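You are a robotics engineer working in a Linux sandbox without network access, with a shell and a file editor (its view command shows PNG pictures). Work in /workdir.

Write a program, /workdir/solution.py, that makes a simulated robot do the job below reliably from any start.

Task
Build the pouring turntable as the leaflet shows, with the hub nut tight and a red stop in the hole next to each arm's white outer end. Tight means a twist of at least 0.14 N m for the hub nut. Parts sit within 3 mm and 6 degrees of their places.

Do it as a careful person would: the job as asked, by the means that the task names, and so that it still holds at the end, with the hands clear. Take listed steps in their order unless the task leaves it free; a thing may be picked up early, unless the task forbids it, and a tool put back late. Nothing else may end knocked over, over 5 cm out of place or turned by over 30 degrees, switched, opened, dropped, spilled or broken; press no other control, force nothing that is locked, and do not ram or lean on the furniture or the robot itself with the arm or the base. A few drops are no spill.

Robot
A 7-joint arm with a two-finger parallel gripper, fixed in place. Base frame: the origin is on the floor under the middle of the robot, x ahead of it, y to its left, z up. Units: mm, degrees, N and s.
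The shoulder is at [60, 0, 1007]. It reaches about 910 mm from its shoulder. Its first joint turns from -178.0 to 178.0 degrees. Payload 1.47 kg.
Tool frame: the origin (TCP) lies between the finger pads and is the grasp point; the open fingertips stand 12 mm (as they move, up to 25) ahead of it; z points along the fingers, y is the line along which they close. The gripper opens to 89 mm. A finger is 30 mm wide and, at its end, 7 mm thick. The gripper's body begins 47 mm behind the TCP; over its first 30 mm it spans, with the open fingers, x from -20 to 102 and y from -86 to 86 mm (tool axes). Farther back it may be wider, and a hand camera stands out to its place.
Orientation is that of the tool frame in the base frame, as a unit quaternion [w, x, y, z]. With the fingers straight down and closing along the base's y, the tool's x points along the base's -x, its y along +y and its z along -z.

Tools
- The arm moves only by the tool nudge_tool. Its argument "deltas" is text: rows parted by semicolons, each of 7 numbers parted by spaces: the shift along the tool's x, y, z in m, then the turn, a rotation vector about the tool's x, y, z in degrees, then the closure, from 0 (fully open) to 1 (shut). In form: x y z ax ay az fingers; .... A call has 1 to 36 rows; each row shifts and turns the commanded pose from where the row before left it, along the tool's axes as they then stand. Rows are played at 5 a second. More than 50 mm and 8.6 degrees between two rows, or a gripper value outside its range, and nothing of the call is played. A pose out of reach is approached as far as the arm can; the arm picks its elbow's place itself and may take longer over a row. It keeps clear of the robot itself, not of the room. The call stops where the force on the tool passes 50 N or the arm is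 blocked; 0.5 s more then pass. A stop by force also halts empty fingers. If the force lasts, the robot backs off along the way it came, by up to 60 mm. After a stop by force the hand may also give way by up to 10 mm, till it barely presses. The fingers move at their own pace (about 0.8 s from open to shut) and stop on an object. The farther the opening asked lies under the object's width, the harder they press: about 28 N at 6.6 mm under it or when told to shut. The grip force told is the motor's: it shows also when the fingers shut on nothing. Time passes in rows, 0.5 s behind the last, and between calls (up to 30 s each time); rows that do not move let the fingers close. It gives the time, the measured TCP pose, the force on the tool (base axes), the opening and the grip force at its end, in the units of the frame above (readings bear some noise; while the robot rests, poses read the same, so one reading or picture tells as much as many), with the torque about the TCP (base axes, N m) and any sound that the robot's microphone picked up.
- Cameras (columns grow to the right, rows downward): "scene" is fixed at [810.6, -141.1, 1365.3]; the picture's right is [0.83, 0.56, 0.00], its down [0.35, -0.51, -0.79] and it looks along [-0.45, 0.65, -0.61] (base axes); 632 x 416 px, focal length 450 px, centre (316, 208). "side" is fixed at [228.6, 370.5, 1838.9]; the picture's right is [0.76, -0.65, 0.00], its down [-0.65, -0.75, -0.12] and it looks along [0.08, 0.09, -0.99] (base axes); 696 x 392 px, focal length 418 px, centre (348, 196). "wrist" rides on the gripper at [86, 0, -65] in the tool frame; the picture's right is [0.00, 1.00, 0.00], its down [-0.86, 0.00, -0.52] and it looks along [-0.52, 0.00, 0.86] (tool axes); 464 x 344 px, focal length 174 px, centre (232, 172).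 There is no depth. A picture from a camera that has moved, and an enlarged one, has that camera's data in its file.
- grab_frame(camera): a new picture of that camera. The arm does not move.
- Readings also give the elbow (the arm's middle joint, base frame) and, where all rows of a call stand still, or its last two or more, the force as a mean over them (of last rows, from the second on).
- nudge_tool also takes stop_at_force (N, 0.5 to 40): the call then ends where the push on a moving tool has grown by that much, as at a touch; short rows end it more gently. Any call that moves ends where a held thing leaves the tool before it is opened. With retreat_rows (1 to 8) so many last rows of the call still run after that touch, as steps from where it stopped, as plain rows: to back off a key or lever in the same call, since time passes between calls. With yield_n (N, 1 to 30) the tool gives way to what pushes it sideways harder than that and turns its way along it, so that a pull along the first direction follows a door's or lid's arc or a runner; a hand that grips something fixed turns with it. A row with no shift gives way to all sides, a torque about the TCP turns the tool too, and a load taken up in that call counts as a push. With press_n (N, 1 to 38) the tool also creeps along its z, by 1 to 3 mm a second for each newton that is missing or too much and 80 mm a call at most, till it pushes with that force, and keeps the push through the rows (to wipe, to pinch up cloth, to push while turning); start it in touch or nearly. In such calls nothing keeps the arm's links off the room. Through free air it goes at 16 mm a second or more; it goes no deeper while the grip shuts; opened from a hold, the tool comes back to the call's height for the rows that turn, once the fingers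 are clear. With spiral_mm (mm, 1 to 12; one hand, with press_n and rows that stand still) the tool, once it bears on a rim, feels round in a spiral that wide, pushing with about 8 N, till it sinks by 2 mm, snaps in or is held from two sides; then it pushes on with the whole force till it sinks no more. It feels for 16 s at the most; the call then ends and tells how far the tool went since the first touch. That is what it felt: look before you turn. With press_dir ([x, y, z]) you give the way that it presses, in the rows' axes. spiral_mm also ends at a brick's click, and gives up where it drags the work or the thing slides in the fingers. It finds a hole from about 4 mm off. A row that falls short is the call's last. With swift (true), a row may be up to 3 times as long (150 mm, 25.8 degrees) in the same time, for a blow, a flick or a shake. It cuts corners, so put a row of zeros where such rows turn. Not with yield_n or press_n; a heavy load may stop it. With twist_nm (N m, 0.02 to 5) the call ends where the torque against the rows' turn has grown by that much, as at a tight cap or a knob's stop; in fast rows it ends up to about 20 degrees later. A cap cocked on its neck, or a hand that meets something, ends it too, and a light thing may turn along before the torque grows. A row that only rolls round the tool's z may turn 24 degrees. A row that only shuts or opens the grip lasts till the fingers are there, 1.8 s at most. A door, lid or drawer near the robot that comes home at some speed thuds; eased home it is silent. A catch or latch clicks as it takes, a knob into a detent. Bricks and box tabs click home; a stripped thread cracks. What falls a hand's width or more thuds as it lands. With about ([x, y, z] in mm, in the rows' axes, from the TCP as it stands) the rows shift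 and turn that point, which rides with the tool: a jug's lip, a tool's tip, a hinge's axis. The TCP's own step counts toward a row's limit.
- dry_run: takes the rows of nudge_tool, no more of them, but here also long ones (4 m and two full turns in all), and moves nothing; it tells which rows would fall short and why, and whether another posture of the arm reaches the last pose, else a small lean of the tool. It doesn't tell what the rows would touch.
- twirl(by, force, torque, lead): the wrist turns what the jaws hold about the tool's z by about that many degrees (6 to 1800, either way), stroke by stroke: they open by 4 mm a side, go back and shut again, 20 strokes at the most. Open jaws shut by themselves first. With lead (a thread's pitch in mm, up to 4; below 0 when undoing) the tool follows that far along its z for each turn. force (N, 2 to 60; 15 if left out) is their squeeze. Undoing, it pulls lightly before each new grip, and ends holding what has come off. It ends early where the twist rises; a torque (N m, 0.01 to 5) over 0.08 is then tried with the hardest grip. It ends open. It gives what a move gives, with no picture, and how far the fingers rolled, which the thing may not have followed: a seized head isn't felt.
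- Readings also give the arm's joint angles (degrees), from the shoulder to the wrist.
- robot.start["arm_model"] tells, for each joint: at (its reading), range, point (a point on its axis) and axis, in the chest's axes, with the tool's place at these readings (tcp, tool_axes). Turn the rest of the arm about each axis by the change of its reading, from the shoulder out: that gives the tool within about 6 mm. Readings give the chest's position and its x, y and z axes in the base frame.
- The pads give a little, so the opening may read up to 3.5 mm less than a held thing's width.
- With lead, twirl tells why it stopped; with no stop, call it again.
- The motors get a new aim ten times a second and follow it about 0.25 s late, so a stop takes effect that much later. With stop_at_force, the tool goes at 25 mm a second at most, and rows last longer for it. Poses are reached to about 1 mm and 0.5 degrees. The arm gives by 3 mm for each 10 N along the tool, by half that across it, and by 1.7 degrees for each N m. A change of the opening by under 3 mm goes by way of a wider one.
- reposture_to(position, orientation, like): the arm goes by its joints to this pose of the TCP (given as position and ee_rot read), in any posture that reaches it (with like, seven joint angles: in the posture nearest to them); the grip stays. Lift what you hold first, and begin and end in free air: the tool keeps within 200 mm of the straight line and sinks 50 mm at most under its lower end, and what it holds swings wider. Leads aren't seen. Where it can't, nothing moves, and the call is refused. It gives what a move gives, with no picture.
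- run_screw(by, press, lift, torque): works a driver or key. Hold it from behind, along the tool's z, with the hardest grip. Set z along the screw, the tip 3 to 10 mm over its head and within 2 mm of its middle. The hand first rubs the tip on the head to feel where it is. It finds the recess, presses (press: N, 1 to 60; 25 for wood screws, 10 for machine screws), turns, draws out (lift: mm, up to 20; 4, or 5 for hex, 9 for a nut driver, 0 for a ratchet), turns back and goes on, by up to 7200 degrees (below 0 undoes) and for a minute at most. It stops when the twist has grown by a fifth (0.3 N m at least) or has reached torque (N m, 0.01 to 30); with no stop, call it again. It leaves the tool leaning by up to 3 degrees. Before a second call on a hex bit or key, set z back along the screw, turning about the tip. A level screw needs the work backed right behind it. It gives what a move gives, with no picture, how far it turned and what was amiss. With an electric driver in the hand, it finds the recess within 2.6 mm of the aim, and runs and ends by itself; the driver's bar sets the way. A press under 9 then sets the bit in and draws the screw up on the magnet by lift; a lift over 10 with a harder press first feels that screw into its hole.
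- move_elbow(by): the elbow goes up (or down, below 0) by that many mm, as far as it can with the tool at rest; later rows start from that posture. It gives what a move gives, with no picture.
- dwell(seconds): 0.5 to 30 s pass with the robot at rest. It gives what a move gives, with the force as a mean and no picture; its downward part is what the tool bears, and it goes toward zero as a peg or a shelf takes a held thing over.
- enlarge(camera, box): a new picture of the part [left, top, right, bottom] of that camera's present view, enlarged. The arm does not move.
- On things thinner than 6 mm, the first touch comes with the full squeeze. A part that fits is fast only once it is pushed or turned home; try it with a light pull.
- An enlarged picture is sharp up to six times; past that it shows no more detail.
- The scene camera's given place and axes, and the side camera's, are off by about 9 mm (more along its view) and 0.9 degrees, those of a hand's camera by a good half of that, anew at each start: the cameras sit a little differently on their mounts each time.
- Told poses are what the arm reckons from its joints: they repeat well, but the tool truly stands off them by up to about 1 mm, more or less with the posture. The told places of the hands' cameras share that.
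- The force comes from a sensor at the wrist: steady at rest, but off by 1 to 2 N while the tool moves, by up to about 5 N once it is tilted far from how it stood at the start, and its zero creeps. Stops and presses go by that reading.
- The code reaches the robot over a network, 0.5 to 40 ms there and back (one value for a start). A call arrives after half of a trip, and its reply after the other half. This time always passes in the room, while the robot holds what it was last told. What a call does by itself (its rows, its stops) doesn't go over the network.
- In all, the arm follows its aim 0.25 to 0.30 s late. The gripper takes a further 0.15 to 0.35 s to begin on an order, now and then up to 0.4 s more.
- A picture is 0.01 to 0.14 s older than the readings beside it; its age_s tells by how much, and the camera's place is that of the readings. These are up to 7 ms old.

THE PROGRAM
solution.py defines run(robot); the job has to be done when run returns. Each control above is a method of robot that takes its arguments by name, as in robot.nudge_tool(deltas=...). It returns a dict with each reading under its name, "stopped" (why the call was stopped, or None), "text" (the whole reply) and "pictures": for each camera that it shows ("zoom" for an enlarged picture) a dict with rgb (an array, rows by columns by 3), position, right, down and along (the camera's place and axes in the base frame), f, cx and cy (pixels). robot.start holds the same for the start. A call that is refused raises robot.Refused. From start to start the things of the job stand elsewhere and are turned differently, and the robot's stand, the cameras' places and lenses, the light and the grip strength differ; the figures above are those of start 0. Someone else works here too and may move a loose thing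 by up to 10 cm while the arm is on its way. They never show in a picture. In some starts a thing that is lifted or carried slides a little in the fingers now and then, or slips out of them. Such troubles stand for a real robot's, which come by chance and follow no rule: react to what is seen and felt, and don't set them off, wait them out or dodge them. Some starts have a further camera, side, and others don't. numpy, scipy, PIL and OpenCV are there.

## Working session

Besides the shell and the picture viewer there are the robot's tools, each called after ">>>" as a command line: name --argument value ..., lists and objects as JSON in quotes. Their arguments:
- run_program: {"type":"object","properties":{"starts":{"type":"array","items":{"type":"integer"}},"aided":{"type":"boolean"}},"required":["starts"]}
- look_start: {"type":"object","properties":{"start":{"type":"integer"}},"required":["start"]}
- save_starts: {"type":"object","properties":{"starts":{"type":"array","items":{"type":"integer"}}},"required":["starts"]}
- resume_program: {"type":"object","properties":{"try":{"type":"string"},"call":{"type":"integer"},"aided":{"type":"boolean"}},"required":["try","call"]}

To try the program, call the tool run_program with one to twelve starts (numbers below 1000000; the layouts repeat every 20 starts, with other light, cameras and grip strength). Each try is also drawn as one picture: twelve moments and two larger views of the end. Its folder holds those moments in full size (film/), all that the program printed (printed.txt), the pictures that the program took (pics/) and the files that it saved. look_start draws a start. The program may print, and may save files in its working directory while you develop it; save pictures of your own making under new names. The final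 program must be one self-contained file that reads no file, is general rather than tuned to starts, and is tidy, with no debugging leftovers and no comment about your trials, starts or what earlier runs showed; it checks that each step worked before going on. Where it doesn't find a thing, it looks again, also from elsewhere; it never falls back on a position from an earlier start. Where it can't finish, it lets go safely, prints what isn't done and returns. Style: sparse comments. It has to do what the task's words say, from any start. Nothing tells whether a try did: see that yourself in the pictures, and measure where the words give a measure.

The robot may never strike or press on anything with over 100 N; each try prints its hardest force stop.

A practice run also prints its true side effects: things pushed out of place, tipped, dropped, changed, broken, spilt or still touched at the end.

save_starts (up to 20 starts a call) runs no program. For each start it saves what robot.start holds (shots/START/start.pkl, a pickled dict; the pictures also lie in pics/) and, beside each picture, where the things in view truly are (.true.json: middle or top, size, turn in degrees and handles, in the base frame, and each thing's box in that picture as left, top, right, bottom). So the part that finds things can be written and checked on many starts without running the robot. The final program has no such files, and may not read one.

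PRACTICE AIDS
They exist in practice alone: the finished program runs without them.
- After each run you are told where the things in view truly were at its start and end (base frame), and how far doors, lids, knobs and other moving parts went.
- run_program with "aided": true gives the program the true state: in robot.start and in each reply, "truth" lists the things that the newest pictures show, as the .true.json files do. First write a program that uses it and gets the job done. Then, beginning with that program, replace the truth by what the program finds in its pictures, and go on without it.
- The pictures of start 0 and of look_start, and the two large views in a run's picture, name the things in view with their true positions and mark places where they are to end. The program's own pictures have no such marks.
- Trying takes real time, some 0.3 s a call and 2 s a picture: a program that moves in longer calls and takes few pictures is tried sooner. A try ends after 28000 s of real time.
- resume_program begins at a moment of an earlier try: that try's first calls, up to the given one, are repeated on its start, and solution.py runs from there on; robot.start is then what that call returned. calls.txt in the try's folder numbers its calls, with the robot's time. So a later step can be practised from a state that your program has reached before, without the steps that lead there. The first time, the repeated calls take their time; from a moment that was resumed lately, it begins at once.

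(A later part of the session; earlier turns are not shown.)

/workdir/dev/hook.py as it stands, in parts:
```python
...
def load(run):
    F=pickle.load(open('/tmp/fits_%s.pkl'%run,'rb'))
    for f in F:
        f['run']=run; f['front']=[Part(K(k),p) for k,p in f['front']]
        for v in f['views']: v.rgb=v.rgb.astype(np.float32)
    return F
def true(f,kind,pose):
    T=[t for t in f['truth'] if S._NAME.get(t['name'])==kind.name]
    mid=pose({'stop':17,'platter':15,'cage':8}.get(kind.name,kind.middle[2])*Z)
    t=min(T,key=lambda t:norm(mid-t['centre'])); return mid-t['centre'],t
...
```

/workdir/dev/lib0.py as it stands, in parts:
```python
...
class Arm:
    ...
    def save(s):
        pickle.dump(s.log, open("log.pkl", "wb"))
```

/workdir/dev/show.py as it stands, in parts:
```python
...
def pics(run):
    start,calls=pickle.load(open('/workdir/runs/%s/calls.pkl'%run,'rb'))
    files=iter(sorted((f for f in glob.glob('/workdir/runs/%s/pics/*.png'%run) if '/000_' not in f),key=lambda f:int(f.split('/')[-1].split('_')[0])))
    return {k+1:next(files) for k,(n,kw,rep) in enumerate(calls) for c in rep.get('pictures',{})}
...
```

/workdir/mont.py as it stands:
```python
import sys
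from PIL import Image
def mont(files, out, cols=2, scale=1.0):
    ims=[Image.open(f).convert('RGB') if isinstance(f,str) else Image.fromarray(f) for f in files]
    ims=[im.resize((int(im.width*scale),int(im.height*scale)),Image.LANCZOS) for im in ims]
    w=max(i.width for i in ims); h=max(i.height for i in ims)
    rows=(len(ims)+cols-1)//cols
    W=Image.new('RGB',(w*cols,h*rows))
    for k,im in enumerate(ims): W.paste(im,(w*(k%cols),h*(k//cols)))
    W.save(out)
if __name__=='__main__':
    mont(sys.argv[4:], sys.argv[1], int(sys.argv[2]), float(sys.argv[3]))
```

```bash
cd /workdir/dev; cat p5_scene.py
```

```text
# ---------------------------------------------------------------- the bench

def find_base(view, height):
    """Places where the base's plate may be; it is known by the dark rim round it."""
    points = grid(Pose(view.pose.p * [1, 1, 0] + height * Z), (-600, -600), (600, 600), 2.0)
    uv = view.pixels(points)
    light = np.log(view.sample(uv).mean(2) + 10)
    score = np.minimum(ring_mean(light, 74, 81, 2), ring_mean(light, 96, 104, 2)) - ring_mean(light, 85, 91, 2)
    reach = np.hypot(*np.moveaxis(points - SHOULDER, -1, 0)[:2])
    return [points[s] for s in peaks(score * (view.margin(uv) > 15) * (reach > 300) * (reach < 850), 0.1, 50, 2)]


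def find_board(view, base):
    """The board's frame; the camera's colour cast is taken from its grey."""
    origin = base - PLATE_HEIGHT * Z
    guess = best_turn(BOARD, Pose(origin), [view], bearing(base) - 90 + np.arange(-80, 80, 0.5))
    board = fit(BOARD, guess, [view], (0.1, 0.1, 0.1, 0.01, 0.01, 2), spans=(8, 4))[0]
    grey = view.sample(view.pixels(grid(board, BOARD_LOW + 30, BOARD_HIGH - 30, 15))).reshape(-1, 3) + 1
    view.camera.gain /= np.median(grey / grey.mean(1, keepdims=True), 0)
    return Pose(origin, rot(heading(board.R[:, 0]) * Z))


class Bench:
    """What is known of the board and of the parts that lie about or have been fitted."""
    LOW, HIGH = np.array([-560.0, -250.0]), np.array([560.0, 185.0])

    def __init__(self, board):
        self.board, self.loose, self.clutter = board, [], board.p
        self.base = Seat(BASE, None, board + PLATE_HEIGHT * Z)
        self.base.filled = True
        self.cage = Seat(CAGE, self.base, Pose(0 * Z))
        self.platter = Seat(PLATTER, self.base, Pose(2 * BALL.radius * Z))
        arms = [Seat(BEAM, self.platter, Pose(83 * level(a) + 8 * Z, rot(a * Z))) for a in range(0, 360, 90)]
        self.seats = [self.base, self.cage, *(Seat(BALL, self.cage, Pose(ring)) for ring in CAGE.rings),
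                      self.platter, Seat(NUT, self.platter, Pose(30.3 * Z)),
                      *arms, *(Seat(STOP, arm, Pose([40, 0, 2])) for arm in arms)]
        self.rim = block((*BOARD_LOW, -4), (*BOARD_HIGH, 0), 3, top=False)

    @property
    def plate(self):
        return self.base.pose

    @property
    def fitted(self):
        return [seat for seat in self.seats if seat.filled]

    def follow(self, root, pose):
        """Takes over where the cage or the platter is; the base may have slid under it."""
        self.base.offset += (pose.p - self.plate.p) * [1, 1, 0]
        root.offset = Pose(root.offset.p, rot(heading(pose.R[:, 0] @ self.plate.R) * Z))

    def ground(self, points):
        """The height of the board or the table under points."""
        q = self.board.inv(points)[..., :2]
        return self.board.p[2] - BOARD_THICKNESS * ((q < BOARD_LOW) | (q > BOARD_HIGH)).any(-1)

    def supports(self, view, point, rise):
        """Heights of what a thing may rest on that is seen towards point, rise above its foot."""
        def foot(z):
            return view.at_height(point, z + rise)

        heights = {float(z) for z in self.ground(foot(self.board.p[2]) + circle(0 * Z, 14, 6)[:, :3])}
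        decks = [(self.plate.p[2], 95)] + [(p.pose.p[2] + 8, 135) for p in self.fitted if p.kind is PLATTER]
        return list(heights) + [z for z, radius in decks[-1:] if norm((foot(z) - self.plate.p)[:2]) < radius]

    def spot(self, kind, views, low, high):
        """Rough poses of what looks like this kind within a rectangle of the board's frame."""
        points = grid(self.board + kind.seen_at * Z, low, high, CELL)
        colours, known = colours_at(views, points)
        scores = kind.scores(colours)
        score = scores.max(0) * cv2.erode(known.astype(np.uint8), np.ones((9, 9), np.uint8))
        taken = [p.body for p in self.fitted if p.kind in (kind, PLATTER) and (p.kind is kind or kind is HOLDER)]
        taken = [views[0].at_height(body, points[0, 0, 2]) for body in taken + [self.plate(Z * np.c_[0:61:5])]]
        spots = []
        for y, x in peaks(score, kind.least_score, min(1.5 * kind.radius, 22 if kind is BEAM else 120) / CELL, 24):
            point = points[y, x]
            if min(np.hypot(*(body - point).T[:2]).min() for body in taken) > 7 - 7 * (kind in (CAGE, PLATTER)):
                if any(view.shows(point[None])[0] for view in views) and len(spots) < kind.count + 3:
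                    pose = Pose(point - kind.seen_at * Z, self.board.R @ rot(kind.turns[scores[:, y, x].argmax()] * Z))
                    spots.append((pose, score[y, x]))
                    taken.append(pose(kind.body))
        return spots

    def measure(self, kind, pose, views):
        """A spotted part, with its pose fitted to the pictures; it was spotted in the first."""
        seen, fits = pose(kind.seen_at * Z), []
        slack = np.array(kind.slack) * (1 if len(views) > 1 else [1, 1, 0.03, 0.1, 0.1, 1])
        for z in self.supports(views[0], seen, kind.seen_at):
            rested = Pose(views[0].at_height(seen, z + kind.seen_at) - kind.seen_at * Z, pose.R)
            fits += [fit(kind, guess, views, slack, spans=(5, 2.5)) for guess in kind.guesses(rested, views)]
        fits = [fit(kind, pose, views, slack, spans=(2.5, 1.5, 0.8, 0.5))
                for pose, _ in sorted(fits, key=lambda f: -f[1])[:3]]
        pose, share = max(fits, key=lambda f: f[1])
        body = pose(kind.body)
        lift = (body[:, 2] - self.ground(body)).min()
        if abs(lift) < 3.5:
            middle = pose(kind.middle)
            pose += views[0].at_height(middle, middle[2] - lift) - middle
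        return Part(kind, pose, share)

    def scan(self, tiles, others=(), centre=None, half=0.0):
        """Renews the loose parts, all or those round a centre, from tiles of one view and other views."""
        low, high = self.LOW, self.HIGH
        board, share = fit(BOARD, self.board, [*tiles, *others], (0.5, 0.5, 0.01, 0.001, 0.001, 0.3), spans=(3, 1.5))
        if share > 0.5:
            self.board = board
        if centre is None:
            points = grid(self.board, BOARD_LOW, BOARD_HIGH, 2)
            self.clutter = points[ring_mean(hue_mask(colours_at(tiles, points)[0], 0, 999, 0.16, 2), 0, 12, 2) > 0.12]
        else:
            middle = self.board.inv(centre)[:2]
            low, high = np.maximum(low, middle - half - 30), np.minimum(high, middle + half + 30)
        for kind in KINDS:
            found = []
            if sum(p.kind is kind for p in self.fitted) < kind.count:
                for pose, score in self.spot(kind, tiles, low, high):
                    tile = max(tiles, key=lambda view: view.margin(view.pixels(pose.p)) / view.f)
                    part = self.measure(kind, pose, [tile, *others])
                    twin = any(p.kind is kind and norm(p.middle - part.middle) < 10 for p in found + self.fitted)
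                    if not twin and (part.share > kind.least_share or score > 0.8):
                        found.append(part)
            kept = [p for p in self.loose if p.kind is not kind or (
                centre is not None and abs(self.board.inv(p.middle)[:2] - middle).max() > half - kind.radius / 2
                and all(norm(p.middle - q.middle) > 15 for q in found))]
            self.loose = kept + found

    def obstacles(self, but=None):
        return np.vstack([self.board(self.rim)] + [p.body for p in self.loose + self.fitted if p is not but])

    def parking(self, part):
        """A free, flat place in easy reach where a part can be set down and gripped anew."""
        if part.kind in (CAGE, PLATTER):
            return part.pose
        places = grid(self.board, BOARD_LOW + 20, BOARD_HIGH - 20, 10).reshape(-1, 3)
        room = cKDTree(np.vstack([self.obstacles(but=part), self.clutter])[:, :2]).query(places[:, :2])[0]
        cost = abs(norm((places - SHOULDER)[:, :2]) - 520) + norm(places - part.middle) / 3
        place = places[np.argmin(cost - 30 * room.clip(None, max(part.kind.radius + 5, 45)))]
        return Pose(place, rot(bearing(place) * Z))

    def clearance(self, tools, points, width, opening):
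        """The least gaps round hands that shut from opening to width: to points, the ground and the leaflet."""
        boxes, gaps = hand_boxes(opening), np.full(len(tools.p), 8.0)
        boxes[:2, 0, 1], boxes[0, 1, 2] = width / 2, fingertip(width)
        for (low, high), spare in zip(boxes, (0, 0, 1, 2, 3, 5, 6, 8, 10)):
            corners = tools(np.array(list(product(*zip([low[0], -high[1], low[2]], high)))))
            q = self.board.inv(corners)
            room = np.minimum(corners[..., 2] - self.ground(corners), 170 + 0.3 * q[..., 2] - q[..., 1])
            gaps = np.minimum(gaps, room.min(1) - spare)
            free = gaps > 0
            if not free.any():
                break
            near = (points > corners[free].min((0, 1)) - spare - 8) & (points < corners[free].max((0, 1)) + spare + 8)
            if near.all(1).any():
                q = tools[free].inv(points[near.all(1)])
                q[..., 1] = abs(q[..., 1])
                gaps[free] = np.minimum(gaps[free], norm(np.maximum(low - q, q - high).clip(0)).min(1) - spare)
        return gaps


# ---------------------------------------------------------------- choosing a grasp

def pose_cost(tools):
    tilt, hard = between(tools.axis, -Z), strain(tools)
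    cost = 0.15 * (tilt / 30) ** 2 + 1.5 * hard ** 2 + 0.05 * (wrap(heading(tools.R[..., 0]) - bearing(tools.p)) / 90) ** 2
    return np.where((tilt < 62) & (hard < 1), cost, np.inf)


def with_gaps(bench, tools, costs, points, width, opening, bound):
    """The costs of poses with those of their tight gaps added; infinite from the bound on."""
    total, worth = np.full(len(costs), np.inf), costs < bound
    if worth.any():
        gaps = bench.clearance(tools[worth], points, width, opening)
        total[worth] = costs[worth] + np.where(gaps > 0.3, np.exp((1 - gaps.clip(0)) / 1.1), np.inf)
    return total


def seatings(kind, seat):
    """The poses in which a part may be let go at its seat, and their costs."""
    poses = seat @ kind.turned_by(kind.seat_rolls)
    rises = np.repeat(kind.rises, len(poses.p))
    return poses[np.tile(np.arange(len(poses.p)), len(kind.rises))] + rises[:, None] * Z, 0.1 * rises


def best_seating(bench, kind, grasp, seat):
    poses, costs = seatings(kind, seat)
    tools = poses @ grasp
    costs = with_gaps(bench, tools, costs + pose_cost(tools), bench.obstacles(), kind.width, kind.width + RELEASE, np.inf)
    return poses[costs.argmin()] if costs.min() < np.inf else None


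def plan_grasp(bench, part, seat):
    """The cheapest (cost, grasp, opening) that takes the part from where it is to the seat."""
    kind, points, best = part.kind, bench.obstacles(but=part), (np.inf, None, None)
    rolls = np.array(kind.rolls, float)
    if kind.round and between(part.pose.axis, Z) < 8:
        rolls += heading(bench.board.R[:, 0]) - heading(part.pose.R[:, 0])
    (holds, hold_costs), turns, (poses, rise_costs) = kind.holds, kind.turned_by(rolls), seatings(kind, seat)
    if len(kind.seat_rolls) < len(kind.rolls):
        holds, hold_costs = turns[:, None] @ holds, np.tile(hold_costs, len(rolls))
        holds, turns = Pose(holds.p.reshape(-1, 3), holds.R.reshape(-1, 3, 3)), kind.turned_by([0])
    grasps, places = turns @ holds[:, None], poses @ holds[:, None]
    picks = part.pose @ grasps
    pick_costs, place_costs = pose_cost(picks) + hold_costs[:, None], pose_cost(places) + rise_costs
    least = pick_costs.min(1) + place_costs.min(1)
    points = points[(norm(points - part.middle) < 230) | (norm(points - seat.p) < 230)]
    around = np.vstack([points, part.pose(kind.body[norm(kind.body[:, :2]) > 19 if kind in (CAGE, PLATTER) else []])])
    for k in np.argsort(least):
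        if least[k] + 0.02 >= best[0]:
            break
        placing = None
        for play, extra in ((13, 0), (7, 0.25)):
            costs = with_gaps(bench, picks[k], pick_costs[k] + extra, around, kind.width, kind.width + play,
                              best[0] - place_costs[k].min())
            if costs.min() < np.inf and placing is None:
                placing = with_gaps(bench, places[k], place_costs[k], points, kind.width, kind.width + RELEASE,
                                    best[0] - pick_costs[k].min()).min()
            if placing is not None and costs.min() + placing < best[0]:
                best = (costs.min() + placing, grasps[k, costs.argmin()], kind.width + play)
    return best
```

```bash
cd /workdir/dev; cat p6_job.py; cat spy.py
```

```text
# ---------------------------------------------------------------- the job

TRAVEL, BACK = 130.0, 40.0
TIGHT, PITCH = 0.25, 1.25


def look_pose(target, yaw, tilt, distance):
    """The tool's pose that puts the target in the middle of the picture."""
    R = tool_turn(yaw, tilt)
    return pulled_in(Pose(target - distance * R @ CAMERA.axis - R @ CAMERA.p, R))


def over(point, yaw, height):
    """The tool's pose that puts the camera so high over a point."""
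    R = tool_turn(yaw, np.interp(norm((point - SHOULDER)[:2]), (400, 650, 830), (8, 20, 38)))
    return pulled_in(Pose(point + height * Z - R @ CAMERA.p, R))


class Job:
    def __init__(self, robot):
        self.robot, self.arm = robot, Arm(robot)
        self.camera = Camera(robot, self.arm)
        self.bench, self.height = None, 900.0
        self.held, self.grasp = None, None

    def go(self, tool):
        stopped = self.arm.travel(tool, self.height)
        if stopped:
            raise Trouble("a move was cut short: %s" % stopped)

    # ------------------------------------------------------------ looking

    def find_bench(self):
        scene, arm, camera = self.robot.start["pictures"]["scene"], self.arm, self.camera
        ahead = bearing(scene["position"] + scene["along"] * (750 - scene["position"][2]) / scene["along"][2])
        for yaw in wrap(ahead + np.array([0, -45, -90, -20, 45, 90])).clip(-150, 150):
            self.go(Pose((SHOULDER + 470 * level(yaw)) * [1, 1, 0] + 1100 * Z, tool_turn(yaw, 31)))
            first = camera.take()
            for base in find_base(first, 760):
                camera.mount, views, fingers = Pose([0, 0, 0]), [camera.take(base, 110)], []
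                if calibrate(camera, views, [], base)[1] < 0.7:
                    continue
                for turn, tilt in ((95, 0), (0, 22), (-95, 0)):
                    self.go(look_pose(base, bearing(base) + turn, tilt, 240 + tilt))
                    views.append(camera.take(base, 105))
                    fingers.append(camera.take(arm.tool(5 * Z), 45))
                base, share = calibrate(camera, views, fingers, base)
                note("calibrated", base, share, camera.mount.p)
                if share > 0.7:
                    self.bench = Bench(find_board(first, base))
                    self.height = self.bench.board.p[2] + TRAVEL
                    return
                break
        raise Trouble("the base was not found")

    def survey(self):
        board = self.bench.board
        self.arm.set_opening(MAX_OPENING)
        R = board.R @ tool_turn(90, 20)
        self.go(pulled_in(Pose(board(np.array([0, -70, 450])) - R @ CAMERA.p, R)))
        self.bench.scan([self.camera.take(board(np.array([u, v, 0])), 140) for u in (-350, 0, 350) for v in (50, -130)])
        note("survey", self.bench)

    def inspect(self, point, half=100.0):
        """Renews what is known round a point, from two sides."""
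        point = np.array([*point[:2], self.bench.board.p[2]])
        self.arm.set_opening(MAX_OPENING)
        yaw, views = bearing(point), []
        side = level(yaw + 90) * np.copysign(110, wrap(bearing(self.bench.plate.p) - yaw))
        for shift in (side, 0 * side):
            self.go(over(point + shift, yaw, 245))
            views.append(self.camera.take(point + 10 * Z, half + 15))
        self.bench.scan(views[1:], views[:1], point, half)
        note("inspect", self.bench, point)

    def search(self, kind):
        """The loose parts of a kind; if none is known, the bench is looked over, at last from near by."""
        def known():
            return [p for p in self.bench.loose if p.kind is kind and p.share > kind.least_share]

        if not known():
            self.survey()
        for u, v in ((0, 0), (0, -170), (230, -150), (430, -150), (430, 60), (220, 60),
                     (-220, 60), (-430, 60), (-430, -150), (-230, -150)):
            if not known():
                self.inspect(self.bench.board(np.array([u, v, 0])), 125)
        return known()

    def track(self, root, views, reach=0, front=()):
        """The pictured pose of the cage or the platter, which may have turned by up to reach."""
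        arms = [seat.offset for seat in self.bench.fitted if seat.kind is BEAM]
        kind = Deck(arms) if root.kind is PLATTER else CAGE
        guess = best_turn(kind, root.pose, views, np.arange(-reach, reach + 1))
        pose, share = fit(kind, guess, views, (1.5, 1.5, 0.3, 0.02, 0.02, 3), front=front)
        note("track", kind.name, share, pose.p - root.pose.p, rotvec(pose.R @ root.pose.R.T)[2], _err(root.kind, pose, True), views[0])
        if share < 0.35:
            raise Trouble("the %s is not where it was" % kind.name)
        self.bench.follow(root, pose)
        return pose

    # ------------------------------------------------------------ taking a part

    def choose(self, seats):
        """A part, freshly measured, with a seat that it can be brought to; the farthest seats go first."""
        kind = seats[0].kind
        parts = sorted(self.search(kind), key=lambda p: -p.share)
        if not parts:
            raise Missing("no loose %s was found" % kind.name)
        for seat in sorted(seats, key=lambda seat: -norm((seat.pose.p - SHOULDER)[:2])):
            cost, part = np.inf, None
            for other in parts:
                if cost > 1.2:
                    cost, part = min((cost, part), (plan_grasp(self.bench, other, seat.goal)[0], other), key=lambda c: c[0])
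            if part:
                break
        else:
            part = parts[0]
        self.inspect(part.middle, max(100, kind.radius + 40))
        parts = [p for p in self.bench.loose if p.kind is kind and p.share > kind.least_share
                 and norm((p.middle - part.middle)[:2]) < 25]
        if not parts:
            raise Trouble("the %s is no longer there" % kind.name)
        return min(parts, key=lambda p: norm(p.middle - part.middle)), seat

    def take(self, part, goal):
        """Grips a part so that it can be brought to goal, and lifts it; False if there is no such grasp."""
        arm, kind = self.arm, part.kind
        cost, grasp, opening = plan_grasp(self.bench, part, goal)
        if grasp is None:
            return False
        note("plan", kind.name, cost, opening, grasp.inv(kind.grip), between(grasp.axis, -Z), posture(part.pose @ grasp))
        arm.set_opening(opening)
        self.go(part.pose @ grasp @ Pose(-BACK * Z))
        view = self.camera.take(part.middle, kind.radius + 14)
        pose, share = fit(kind, part.pose, [view], np.array(kind.slack) * [0.4, 0.4, 0.05, 0.1, 0.1, 0.5])
        note("pregrasp", kind.name, share, pose.p - part.pose.p, rotvec(pose.R @ part.pose.R.T), view)
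        if share < 0.7 * kind.least_share or norm(pose(kind.middle) - part.middle) > 5:
            raise Trouble("the %s has moved" % kind.name)
        tool = view.command(pose @ grasp)
        arm.move(tool @ Pose(-0.75 * BACK * Z))
        arm.move(tool, step=4, stop_at_force=5)
        if not alike(arm.tool, tool, 3, 3):
            arm.move(tool @ Pose(-BACK * Z))
            raise Trouble("the fingers met something by the %s" % kind.name)
        arm.grip(0)
        note("gripped", arm.opening, arm.force)
        self.bench.loose.remove(part)
        if kind is BALL:
            grasp = turned_about(kind.middle, tool_turn(0) @ grasp.R.T) @ grasp
        self.held, self.grasp = part, grasp
        if not self.holds():
            self.let_go()
            raise Trouble("the grip missed the %s" % kind.name)
        if arm.move(arm.tool + 25 * Z, step=8, rest=0):
            raise Trouble("the %s did not come up" % kind.name)
        return True

    def holds(self):
        return self.held is not None and -5 < self.arm.opening - self.held.kind.width < 2.5

    def let_go(self):
        self.arm.grip(self.held.kind.width + RELEASE)
        self.held = None
        self.arm.move(self.arm.tool + BACK * Z, step=10, rest=2)

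    def park(self):
        """Sets the held part down."""
        part = self.held
        goal = best_seating(self.bench, part.kind, self.grasp, self.bench.parking(part))
        tool = (goal or part.pose) @ self.grasp
        note("PARK", tool.p)
        self.go(tool + 25 * Z)
        self.arm.move(tool + -8 * Z, step=2.5, stop_at_force=3)
        self.bench.loose.append(Part(part.kind, self.arm.tool @ self.grasp.inv))
        self.let_go()

    # ------------------------------------------------------------ fitting it

    def in_hand(self):
        """Renews the grasp from a picture of the held part, and gives that picture."""
        kind, grasp = self.held.kind, self.grasp
        view = self.camera.take((self.arm.tool @ grasp.inv)(kind.middle), kind.radius + 14)
        slack = (4, 0.4, 4, 1, 8, 1) if kind is not BALL else (4, 0.4, 4, 0.01, 0.01, 0.01)
        pose, share = max((fit(kind, view.tool @ grasp.inv, [view], slack, view.tool.R, spans)
                           for spans in ((2, 1, 0.5, 0.3), (8, 5, 3, 2, 1, 0.5, 0.3))), key=lambda f: f[1])
        note("inhand", kind.name, share, (view.tool.inv @ pose)(kind.middle) - grasp.inv(kind.middle), rotvec(view.tool.R.T @ pose.R @ grasp.R), view)
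        if share < 0.8 * kind.least_share or not self.holds():
            raise Trouble("the %s has slipped in the fingers" % kind.name)
        shift = pose(kind.middle) - (view.tool @ grasp.inv)(kind.middle)
        if kind.round and norm(shift) < 2.5:
            # One picture tells the distance of a small part less well than the grip does.
            sight = unit(pose(kind.middle) - view.pose.p)
            pose += -dot(shift, sight) * sight
        self.grasp = pose.inv @ view.tool
        return view

    def line_up(self, seat):
        """Holds the part over its seat; gives the tool's pose that seats it."""
        arm, kind = self.arm, seat.kind
        for _ in range(4):
            goal = best_seating(self.bench, kind, self.grasp, seat.goal)
            if goal is None:
                break
            hover = goal @ self.grasp + (kind.entry + 14) * Z
            if alike(hover, arm.tool, 20, 12):
                arm.move(hover, step=8, rest=2)
            else:
                self.go(hover)
            goal, view = seat.parent.pose.inv @ goal, self.in_hand()
            parent = self.find_parent(seat, [Part(kind, view.tool @ self.grasp.inv)])
            tool = view.command(parent @ goal @ self.grasp)
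            if kind is NUT and (between(tool.axis, -Z) > 3 or norm(self.grasp.p[:2]) > 2.5):
                break
            if alike(tool + (arm.tool.p - tool.p) * Z, arm.tool, 4, 3):
                return tool
        raise Trouble("the %s cannot be seated as it is held" % kind.name)

    def find_parent(self, seat, front):
        """The pose of the part that bears a seat, from a new picture; the platter hides the base."""
        kind, near = seat.parent.kind, seat.parent.pose
        if seat.kind is PLATTER:
            return near
        view = self.camera.take(seat.pose.p, 45 if kind is BEAM else 110)
        if kind in (CAGE, PLATTER):
            return self.track(seat.root, [view], 0, front)
        pose, share = fit(kind, near, [view], (1.5, 1.5, 0.3, 0.02, 0.02, 3), front=front * (kind is BEAM))
        note("  parent", kind.name, share, pose.p - near.p, rotvec(pose.R @ near.R.T)[2], view)
        if share < 0.35:
            raise Trouble("the %s is not where it was" % kind.name)
        return pose

    def lower(self, kind, tool):
        """Feels the part down into its seat, and tells whether it got there."""
        arm = self.arm
        arm.move(tool + (kind.entry + 4) * Z, step=8, rest=1)
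        stopped = arm.move(tool + -kind.sink * Z, step=2.5, rest=0, stop_at_force=kind.touch)
        note("lower", arm.tool.p - tool.p, arm.force, (stopped or "")[:30])
        if kind is NUT:
            arm.play([], rest=3, press_n=10, press_dir=(-tool.R[2]).tolist(), spiral_mm=3)
            note("spiral", arm.tool.p - tool.p, arm.force)
        off = arm.tool.p - tool.p
        return self.holds() and off[2] < (2 if kind is NUT else 3.5) and norm(off[:2]) < 4.5

    def insert(self, seat):
        for shift in 1.5 * np.array([0 * Z, 0 * Z, Y, -Y, X, -X]):
            if self.lower(seat.kind, self.line_up(seat) + seat.pose.R @ shift):
                break
            note("MISS")
            self.arm.move(self.arm.tool + 12 * Z, step=4)
            if not self.holds():
                raise Trouble("the %s has slipped out" % seat.kind.name)
        else:
            raise Trouble("the %s does not go into its seat" % seat.kind.name)
        if seat is seat.root:
            self.bench.follow(seat, self.arm.tool @ self.grasp.inv)
        if seat.kind is NUT:
            self.tighten()
        self.let_go()
        seat.filled = True
        view = self.camera.take(seat.middle, max(seat.kind.radius + 14, 60))
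        if not self.sits(seat, self.track(seat.root, [view], 8), [view]):
            self.audit()

    def tighten(self):
        for _ in range(7):
            reply = self.arm.read(self.robot.twirl(by=1800, force=15, torque=TIGHT, lead=PITCH))
            note("twirl", self.arm.tool.p, reply["text"].split("fingers rolled")[-1].replace("\n", " "))
            if "torque" in (reply["stopped"] or ""):
                return
        raise Trouble("the hub nut does not get tight")

    def settle(self, seat):
        """Presses an arm that has tipped flat again, between its pins."""
        point, yaw = seat.pose(np.array([-24, 0, 14])), heading(seat.pose.R[:, 0])
        tools = Pose.stack([Pose(point, tool_turn(yaw + turn, tilt)) for turn in (0, 180) for tilt in (0, 10, 20)])
        tool = tools[pose_cost(tools).argmin()] @ Pose(-fingertip(0) * Z)
        self.arm.set_opening(0)
        self.go(tool + BACK * Z)
        self.arm.move(tool + -3 * Z, step=2.5, stop_at_force=8)
        note("SETTLE", self.arm.tool.p - tool.p)
        self.arm.move(tool + BACK * Z)

    # ------------------------------------------------------------ checking the work

    def sits(self, seat, root, views):
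        """Whether the pictures, in which the cage or the platter has the pose root, show a part in its seat."""
        kind, near = seat.kind, root @ seat.root.pose.inv @ seat.pose
        if seat is seat.root:
            return True
        if kind is BALL:
            return BALL.in_ring(near.p, views)
        pose, share = fit(kind, near, views, (2, 2, 2, 4, 4, 3))
        off, tilt = norm(pose(kind.middle) - near(kind.middle)), between(pose.axis, Z)
        if seat.filled or share > .3: note("  sits", kind.name, share, pose(kind.middle) - near(kind.middle), tilt, views[0])
        return bool(share > kind.least_share and off < 3 and tilt < (7 if kind is STOP else 3.5))

    def look_over(self):
        """The seats of the turntable whose parts are seen from two sides; the platter hides the cage."""
        bench, views = self.bench, []
        root = bench.platter if bench.platter.filled else bench.cage
        self.arm.set_opening(MAX_OPENING)
        for turn in (90, -90):
            self.go(look_pose(root.middle, bearing(root.middle) + turn, -10, 235))
            views.append(self.camera.take(root.middle, 120 if root is bench.platter else 75))
        pose = self.track(root, views, 44 if root is bench.platter else 29)
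        return [seat for seat in bench.seats if (self.sits(seat, pose, views) if seat.root is root else seat.filled)]

    def audit(self):
        """Renews which seats are filled."""
        bench, filled = self.bench, self.look_over()
        tipped = [seat for seat in bench.fitted if seat.kind is BEAM and seat not in filled]
        for seat in tipped:
            self.settle(seat)
        if tipped:
            filled = self.look_over()
        lost = any(seat not in filled for seat in bench.fitted)
        for seat in bench.seats:
            seat.filled = seat in filled
        note("audit", "".join("x" if s.filled else "." for s in bench.seats))
        bench.loose = [p for p in bench.loose if all(norm(p.middle - seat.middle) > 8 for seat in filled)]
        if lost:
            self.inspect(bench.plate.p, 140)

    def recover(self):
        """Frees the hand after a trouble."""
        if self.holds():
            self.park()
        elif self.held:
            where, self.held = self.arm.tool.p, None
            self.inspect(where, 130)

    def build(self):
        self.find_bench()
        self.survey()
        bench, troubles = self.bench, 0
        for _ in range(60):
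            free = [seat for seat in bench.seats if not seat.filled]
            if not free:
                return
            seats = [seat for seat in free if seat.kind is free[0].kind]
            try:
                self.recover()
                part, seat = self.choose(seats)
                if self.take(part, seat.goal):
                    self.insert(seat)
                elif not self.take(part, bench.parking(part)):
                    raise Trouble("there is no grasp on the %s" % part.kind.name)
                if seat.kind in (BALL, NUT, BEAM, STOP) and all(seat.filled for seat in seats):
                    self.audit()
            except (Trouble, self.robot.Refused) as trouble:
                note("TROUBLE", trouble)
                troubles += 1
                if troubles > 5 or isinstance(trouble, Missing):
                    raise


class Missing(Trouble):
    pass


def run(robot):
    job = Job(robot)
    try:
        job.build()
    except Trouble as trouble:
        print("Not done:", trouble)


# ================================================================ DEV ONLY
import pickle as _pk, time as _t, traceback as _tb, os as _os
np.set_printoptions(precision=1, suppress=True, linewidth=250)
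_spy = None
_NAME={'ball cage':'cage','steel ball':'ball','turntable platter':'platter','turntable arm':'arm','canvas stop':'stop'}
def _err(kind, pose, yaw=False):
    T=[t for t in (_spy.truth or []) if _NAME.get(t['name'])==kind.name]
    if not T: return ''
    mid=pose({'stop':17,'platter':15,'cage':8}.get(kind.name,kind.middle[2])*Z)
    t=min(T,key=lambda t:norm(mid-t['centre']))
    if yaw: return 'yaw_err %.1f'%wrap(heading(pose.R[:,0])-t['yaw'],60 if kind is CAGE else 90)
    return 'e%.0f'%norm(mid-t['centre'])+(' t%d/%d'%(between(pose.axis,Z),t['tilt']) if t['tilt'] or between(pose.axis,Z)>4 else '')
def _fmt(a):
    if isinstance(a,float) or isinstance(a,np.floating): return '%.2f'%a
    if isinstance(a,View): return '<pic %d>'%a.number
    if isinstance(a,Bench): return ' '.join('%s:%d(%s)'%(p.kind.name[:4],100*p.share,_err(p.kind,p.pose) or 't%d z%.0f'%(between(p.pose.axis,Z),p.pose.p[2]-a.board.p[2])) for p in a.loose if p.kind is not HOLDER and not getattr(p,'told',0) and not setattr(p,'told',1))
    if isinstance(a,tuple): return str(np.array(a))
    return str(a)
def note(*a):
    line='%3d %4.0f '%(len(_spy.calls),_spy.clock)+' '.join(_fmt(x) for x in a)
    if _spy.log: 
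        with open(_spy.log,'a') as f: print(line,file=f)
    else: print(line)
_vi=View.__init__
def _vinit(s,c,p): _vi(s,c,p); s.number=len(_spy.calls) if _spy else 0
View.__init__=_vinit
class Spy:
    def __init__(s, robot, log='log.txt', past=None, start=None):
        s.r=robot; s.start=start or robot.start; s.Refused=robot.Refused; s.calls=[]; s.truth=s.start.get('truth'); s.clock=0; s.log=log; s.past=past or []
    def __getattr__(s, name):
        def call(**kw):
            if len(s.calls)<len(s.past):
                n,k,rep=s.past[len(s.calls)]
                if n!=name: raise RuntimeError('replay differs at %d: %s / %s'%(len(s.calls)+1,n,name))
            else: rep=getattr(s.r,name)(**kw)
            s.calls.append((name,kw,rep)); s.truth=rep.get('truth',s.truth) if rep.get('pictures') else s.truth; s.clock=rep.get('clock',s.clock)
            if rep.get('stopped') and 'stop_at_force' not in kw: note('  stopped',name,rep['stopped'])
            return rep
        return call
def _load(run, n=None):
    from PIL import Image
    start,calls=_pk.load(open('/workdir/runs/%s/calls.pkl'%run,'rb'))
    import glob
    files=iter(sorted((f for f in glob.glob('/workdir/runs/%s/pics/*.png'%run) if '/000_' not in f),key=lambda f:int(f.split('/')[-1].split('_')[0])))
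    for k,(name,kw,rep) in enumerate(calls[:n]):
        for c,p in rep.get('pictures',{}).items(): p['rgb']=np.array(Image.open(next(files)).convert('RGB'))
    return start,calls[:n]
_run=run
RESUME=None
def run(robot):
    global _spy
    _spy=Spy(robot)
    if RESUME:
        start,past=_load(*RESUME); _spy=Spy(robot,past=past,start=start)
    try: _run(_spy); print(_verdict())
    except Exception: note(_tb.format_exc()); print(_tb.format_exc()[-600:])
    for name,kw,rep in _spy.calls:
        for p in rep.get('pictures',{}).values(): p.pop('rgb',None)
    _pk.dump((_spy.start,_spy.calls),open('calls.pkl','wb'))

def _verdict():
    T=[rep['truth'] for n,kw,rep in _spy.calls if rep.get('pictures') and 'truth' in rep][-2:]
    return ''
```

```bash
cd /workdir/dev; cat lg.sh judge.py off.py show.py; for s in 3 7 6; do echo == $s; grep -n -E "nut|TROUBLE|MISS" ../runs/013_start$s/log.txt | cut -c1-220 | tail -22; done
```

```text
#!/bin/sh
# lg.sh RUN [grep -v pattern]
grep -v -E "${2:-^$}" /workdir/runs/$1/log.txt | cut -c1-${3:-170}
"""Judges tries from the log and (aided) from the last truths; lists notable events."""
import sys,pickle,glob,re,numpy as np
for d in sorted(g for a in sys.argv[1:] for g in glob.glob('/workdir/runs/%s*'%a)):
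    start,calls=pickle.load(open(d+'/calls.pkl','rb')); L=open(d+'/log.txt').read().split('\n')
    ev=[re.sub(r' +',' ',l).strip()[:110] for l in L if re.search('TROUBLE|MISS|PARK|REPO|SETTLE|Error|ring|stopped (nudge|move|repo)',l) and 'it sank' not in l]
    aud=[l.split()[-1] for l in L if ' audit ' in l]
    print(d.split('/')[-1],len(calls),'calls; audits',len(aud),aud[-1:] ,'twirl',sum(c[2].get('fingers rolled',0) for c in calls))
    for e in ev: print('     ',e)
import sys,types,traceback; sys.path.insert(0,'/workdir'); import S, numpy as np
from mont import mont
class End(Exception): pass
class Robot:
    Refused=RuntimeError
    def __getattr__(s,n):
        def f(**kw): raise End(n)
        return f
def play(run,n=None,log='/tmp/off.txt'):
    """Replays a try offline up to call n; gives the job and the frames at that moment."""
    if log: open(log,'w').close()
    start,past=S._load(run,n); S._spy=S.Spy(Robot(),log=log,past=past,start=start)
    job=S.Job(S._spy); frames={}
    try: job.build()
    except Exception as e:
        if not isinstance(e,End): traceback.print_exc()
        for f,_ in traceback.walk_tb(e.__traceback__): frames[f.f_code.co_name]=types.SimpleNamespace(**f.f_locals)
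    return job,frames
def view(job,n):
    calls=S._spy.calls; arm=job.arm
    rep=[r for _,_,r in calls[:n] if 'opening' in r][-1]; keep=arm.opening; arm.opening=rep['opening']
    v=S.View(job.camera,next(iter(calls[n-1][2]['pictures'].values()))); arm.opening=keep; return v
def draw(v,parts=(),z=1.5,gamma=0.7):
    import cv2
    im=cv2.resize((255*(v.rgb/255)**gamma).astype(np.uint8),None,fx=z,fy=z,interpolation=cv2.INTER_CUBIC)
    for kind,pose in parts:
        P=pose(kind.outline(pose.inv(v.pose.p))[:,:3]); ok=v.shows(P)
        for u,o in zip((v.pixels(P)+.5)*z,ok): cv2.circle(im,tuple(int(k) for k in u.clip(-9999,9999)),1 if z>1.2 else 0,(0,255,0) if o else (0,90,255),-1)
    return im
if __name__=='__main__': play(sys.argv[1],int(sys.argv[2]) if sys.argv[2:] else None,None)
import sys,glob,pickle,numpy as np,cv2
from PIL import Image
def pics(run):
    start,calls=pickle.load(open('/workdir/runs/%s/calls.pkl'%run,'rb'))
    files=iter(sorted((f for f in glob.glob('/workdir/runs/%s/pics/*.png'%run) if '/000_' not in f),key=lambda f:int(f.split('/')[-1].split('_')[0])))
    return {k+1:next(files) for k,(n,kw,rep) in enumerate(calls) for c in rep.get('pictures',{})}
if __name__=='__main__':
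    P=pics(sys.argv[1]); ims=[]
    for n in sys.argv[2:]:
        im=np.array(Image.open(P[int(n)]).convert('RGB')); im=(255*(im/255)**0.75).astype(np.uint8)
        im=cv2.resize(im,(464,344)); cv2.putText(im,n,(4,18),0,0.6,(255,255,0),2); ims.append(im)
    w=3 if len(ims)!=4 else 2
    while len(ims)%w: ims.append(0*ims[0])
    Image.fromarray(np.vstack([np.hstack(ims[i:i+w]) for i in range(0,len(ims),w)])).save('/tmp/m.png')
== 3
80:177  238 MISS
89:194  261 plan hub nut 0.94 43 [ 0.   0.  23.2] 0.00 [378.6 -21.2  38.6   0.6]
91:197  265 pregrasp hub nut 0.26 [-1.4 -0.6  0.5] [-4.2  5.7 -0. ] <pic 197>
92:197  265 TROUBLE the hub nut has moved
96:203  270 plan hub nut 0.91 43 [ 0.   0.  23.2] 0.00 [381.5 -21.3  39.5   2.3]
98:206  274 pregrasp hub nut 0.26 [-0.7 -0.6  0.8] [-3.4  4.  -0. ] <pic 206>
99:206  274 TROUBLE the hub nut has moved
101:210  278 plan hub nut 0.77 43 [ 0.   0.  23.2] 0.00 [369.8 -23.6  36.1  -5.5]
103:213  282 pregrasp hub nut 0.22 [-3.6 -4.4  0.1] [-8.  13.8 -0. ] <pic 213>
104:213  282 TROUBLE the hub nut has moved
106:217  286 plan hub nut 1.07 43 [ 0.   0.  24.7] 0.00 [376.8 -23.   38.3  -1. ]
108:220  289 pregrasp hub nut 0.23 [-3.5 -3.9  0.6] [-4.3 13.  -0. ] <pic 220>
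109:220  289 TROUBLE the hub nut has moved
112:225  294 plan hub nut 0.89 43 [ 0.   0.  23.2] 0.00 [376.7 -20.9  37.9  -0.6]
114:228  298 pregrasp hub nut 0.26 [-2.4 -1.8  0.5] [-5.8  8.1 -0. ] <pic 228>
115:228  298 TROUBLE the hub nut has moved
118:233  302 plan hub nut 0.72 43 [ 0.   0.  23.2] 0.00 [366.3 -21.8  34.7  -8.5]
120:236  306 pregrasp hub nut 0.22 [-3.6 -4.5  0.2] [-8.4 13.  -0. ] <pic 236>
121:236  306 TROUBLE the hub nut has moved
== 7
85:187  244 plan hub nut 0.88 43 [ 0.   0.  23.2] 0.00 [325.  -23.1  30.8 -11.1]
86:189  247 pregrasp hub nut 0.20 [-1.9 -3.6  1.3] [-13.9   6.8  -0. ] <pic 189>
87:189  247 TROUBLE the hub nut has moved
90:194  252 plan hub nut 0.88 43 [ 0.   0.  23.2] 0.00 [330.8 -26.3  33.1  -5.7]
91:196  255 pregrasp hub nut 0.17 [-2.2 -4.2  1.7] [-15.1   8.8  -0. ] <pic 196>
92:196  255 TROUBLE the hub nut has moved
95:201  260 plan hub nut 0.71 43 [ 0.   0.  23.2] 0.00 [330.2 -25.8  33.  -16.3]
96:203  263 pregrasp hub nut 0.21 [-2.3 -3.   0.9] [-12.7   8.5  -0. ] <pic 203>
97:203  263 TROUBLE the hub nut has moved
100:208  268 plan hub nut 0.88 43 [ 0.   0.  23.2] 0.00 [307.  -32.4  25.2  -4.3]
101:210  271 pregrasp hub nut 0.20 [-2.4 -4.8  1.7] [-14.4   6.7  -0. ] <pic 210>
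102:210  271 TROUBLE the hub nut has moved
105:215  276 plan hub nut 0.79 43 [ 0.   0.  23.2] 0.00 [329.2 -29.2  32.9  -6.2]
106:217  279 pregrasp hub nut 0.19 [-2.5 -4.4  1.8] [-16.2   9.1  -0. ] <pic 217>
107:217  279 TROUBLE the hub nut has moved
109:221  283 plan hub nut 0.93 43 [ 0.   0.  23.2] 0.00 [327.5 -24.8  31.7  -8.6]
110:223  286 pregrasp hub nut 0.18 [-1.5 -3.1  1. ] [-10.7   6.5  -0. ] <pic 223>
111:223  286 TROUBLE the hub nut has moved
== 6
93:205  270 TROUBLE the hub nut is no longer there
106:253  313 TROUBLE no loose hub nut was found
```

```bash
cd /workdir/dev; sed -n 84,96p ../runs/013_start3/log.txt | cut -c1-200; sed -n 82,86p ../runs/013_start7/log.txt | cut -c1-200; sed -n 88,106p ../runs/013_start6/log.txt | cut -c1-200; cat > t8.py <<'E'
import pickle,sys,json,glob
for s in range(20):
    f=glob.glob('/workdir/shots/%d/pics/*scene*.true.json'%s)
    if not f: print(s,'none'); continue
    T=json.load(open(f[0])); T=T if isinstance(T,list) else T.get('things',T)
    for t in T:
        if 'nut' in t['name']: print(s,{k:v for k,v in t.items() if k not in('box',)})
E
python3 t8.py; python3 show.py 013_start3 192 194 197 213 225 228
```

```text
185  251 lower [ 0.6 -0.2  0. ] [ 0.3 -1.2 -0.7] 
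188  255 track platter 0.96 [-0.2  1.   0.1] 0.19 yaw_err 0.2 <pic 188>
189  256 elbow [ 83.5  35.2 -26.9  95.5 -11.8  43.3  76.4]
192  260 elbow [ 84.1 -22.3 -21.4 150.6 -17.   41.7  31.1]
194  261 inspect hub :55(t14 z-9) stop:96(e2) stop:91(e3) [367.5 300.3 742.2]
194  261 plan hub nut 0.94 43 [ 0.   0.  23.2] 0.00 [378.6 -21.2  38.6   0.6]
195  263 elbow [ 68.4 -26.8 -24.3 153.3 -16.1  43.1  12. ]
197  265 pregrasp hub nut 0.26 [-1.4 -0.6  0.5] [-4.2  5.7 -0. ] <pic 197>
197  265 TROUBLE the hub nut has moved
198  266 elbow [ 73.6  13.1 -23.  130.9 -10.8  43.7  -7. ]
201  269 elbow [ 77.9 -22.4 -15.3 151.3 -13.9  41.5  29. ]
203  270 inspect hub :54(t14 z-9) stop:93(e2) stop:90(e3) [367.3 295.2 742.2]
203  270 plan hub nut 0.91 43 [ 0.   0.  23.2] 0.00 [381.5 -21.3  39.5   2.3]
182  238 elbow [ 30.8  24.2  17.5 108.4  16.9  41.1 -77.2]
185  242 elbow [ 30.4 -31.7  20.6 156.3  11.   46.4  12.1]
187  244 inspect hub :54(t11 z-9) stop:88(e2) [396.2 191.8 742.6]
187  244 plan hub nut 0.88 43 [ 0.   0.  23.2] 0.00 [325.  -23.1  30.8 -11.1]
189  247 pregrasp hub nut 0.20 [-1.9 -3.6  1.3] [-13.9   6.8  -0. ] <pic 189>
190  256 lower [-0.1  0.2 -0.8] [-4.2 -2.   0.9] 
193  260 track platter 0.93 [ 0.  -0.3 -0.3] -0.11 yaw_err -0.3 <pic 193>
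194  261 elbow [ 72.1  46.7 -20.6  74.6 -17.2  56.9  89.9]
201  264 survey hub :46(t2 z-11) arm:95(e2) arm:98(e2) arm:98(e2) arm:92(e2) stop:87(e2) stop:85(e1 t4/0) stop:84(e2) stop:83(e2)
205  270 inspect stop:80(e0) stop:80(e2) [436.2 285.5 742.8]
205  270 TROUBLE the hub nut is no longer there
206  271 elbow [ 55.7 -17.  -18.6 147.6  -8.9  37.3   6.7]
213  273 survey arm:89(e2) arm:89(e3) arm:91(e3) arm:92(e3) stop:86(e2) stop:86(e1) stop:82(e2) stop:78(e2)
217  278 inspect  [495.5 522.9 742.8]
221  282 inspect stop:88(e2 t4/0) stop:63(e1) stop:90(e2) stop:76(e2) [375.1 402.7 742.8]
225  286 inspect  [551.6 253.8 742.8]
229  290 inspect  [693.3 112.5 742.8]
233  294 inspect  [841.9 260.9 742.8]
237  298 inspect  [693.6 409.1 742.8]
241  302 inspect  [382.2 721.2 742.8]
245  305 inspect  [234.2 869.  742.8]
249  309 inspect arm:95(e2) [ 85.4 720.6 742.8]
253  313 inspect arm:98(e2) arm:89(e2) arm:95(e2) arm:98(e3) stop:84(e2) [226.4 579.4 742.8]
253  313 TROUBLE no loose hub nut was foundTraceback (most recent call last):
  File "/workdir/dev/show.py", line 10, in <module>
    im=np.array(Image.open(P[int(n)]).convert('RGB')); im=(255*(im/255)**0.75).astype(np.uint8)
                           ~^^^^^^^^
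KeyError: 192
```

View /tmp/m.png

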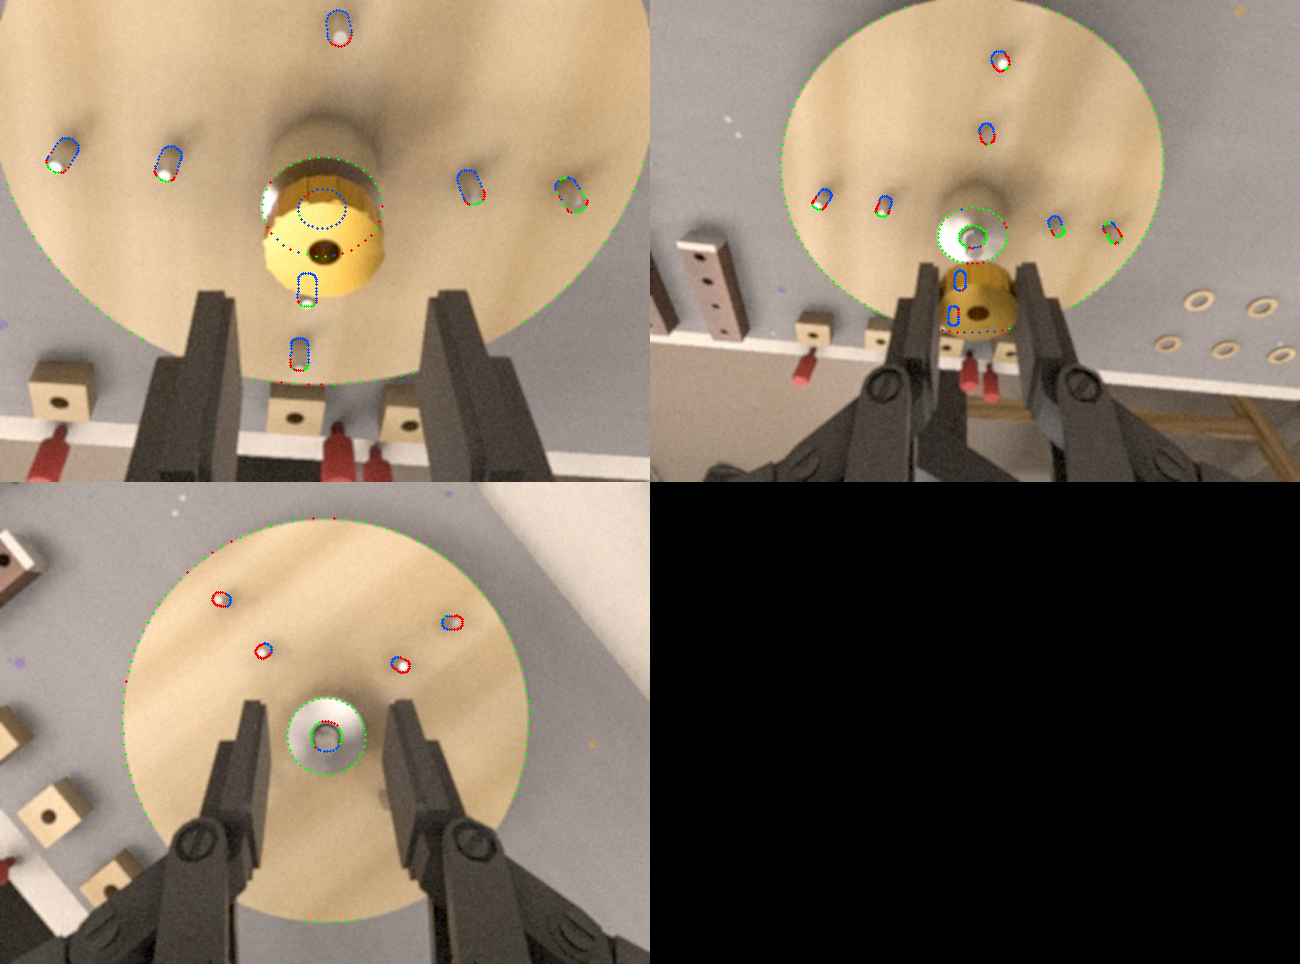

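```bash
cd /workdir/dev; ls ../shots | head -30; ls ../shots/0 ../shots/0/* | head -20; python3 - <<'E'
from show import pics
for r in ('013_start3','013_start7','013_start6'):
    print(r,[k for k in pics(r) if 183<k<208])
E
```

```text
0
1
10
11
12
13
14
15
16
17
18
19
2
3
4
5
6
7
8
9
../shots/0/start.pkl

../shots/0:
pics
start.pkl

../shots/0/pics:
000_scene.json
000_scene.png
000_scene.true.json
000_side.json
000_side.png
000_side.true.json
000_wrist.json
000_wrist.png
000_wrist.true.json
013_start3 [188, 191, 194, 197, 200, 203, 206]
013_start7 [184, 187, 189, 191, 194, 196, 198, 201, 203, 205]
013_start6 [186, 188, 193, 196, 197, 198, 199, 200, 201, 203, 205]
```

```bash
cd /workdir/dev; python3 - <<'E'
from show import pics
import numpy as np,cv2,json,pickle
from PIL import Image
ims=[]
for r,ns in (('013_start3',(191,194,197)),('013_start7',(184,187,189)),('013_start6',(203,205,199))):
    P=pics(r)
    for n in ns:
        im=np.array(Image.open(P[n]).convert('RGB')); im=(255*(im/255)**0.75).astype(np.uint8); im=cv2.resize(im,(464,344)); cv2.putText(im,r[4:]+' %d'%n,(4,18),0,0.6,(255,255,0),2); ims.append(im)
Image.fromarray(np.vstack([np.hstack(ims[i:i+3]) for i in range(0,9,3)])).save('/tmp/m.png')
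for s in range(20):
    T=json.load(open('/workdir/shots/%d/pics/000_scene.true.json'%s))
    if s==0: print(type(T), T if isinstance(T,dict) and len(str(T))<300 else str(T)[:300])
    T=T if isinstance(T,list) else next(v for v in T.values() if isinstance(v,list))
    for t in T:
        if 'nut' in t['name']: print(s,{k:v for k,v in t.items() if k not in('box','name')})
E
```

```text
<class 'dict'> {'time_s': 0.0, 'things': [{'name': 'ball cage', 'centre': [662.0, 341.0, 749.0], 'size': [163.0, 144.0, 16.0], 'yaw': 61.0, 'tilt': 0, 'foot_top_z': [741.0, 757.0], 'box': [368, 284, 461, 368]}, {'name': 'steel ball', 'centre': [580.0, 197.0, 750.0], 'size': [19.0, 19.0, 19.0], 'yaw': -174.0, 'tilt
```

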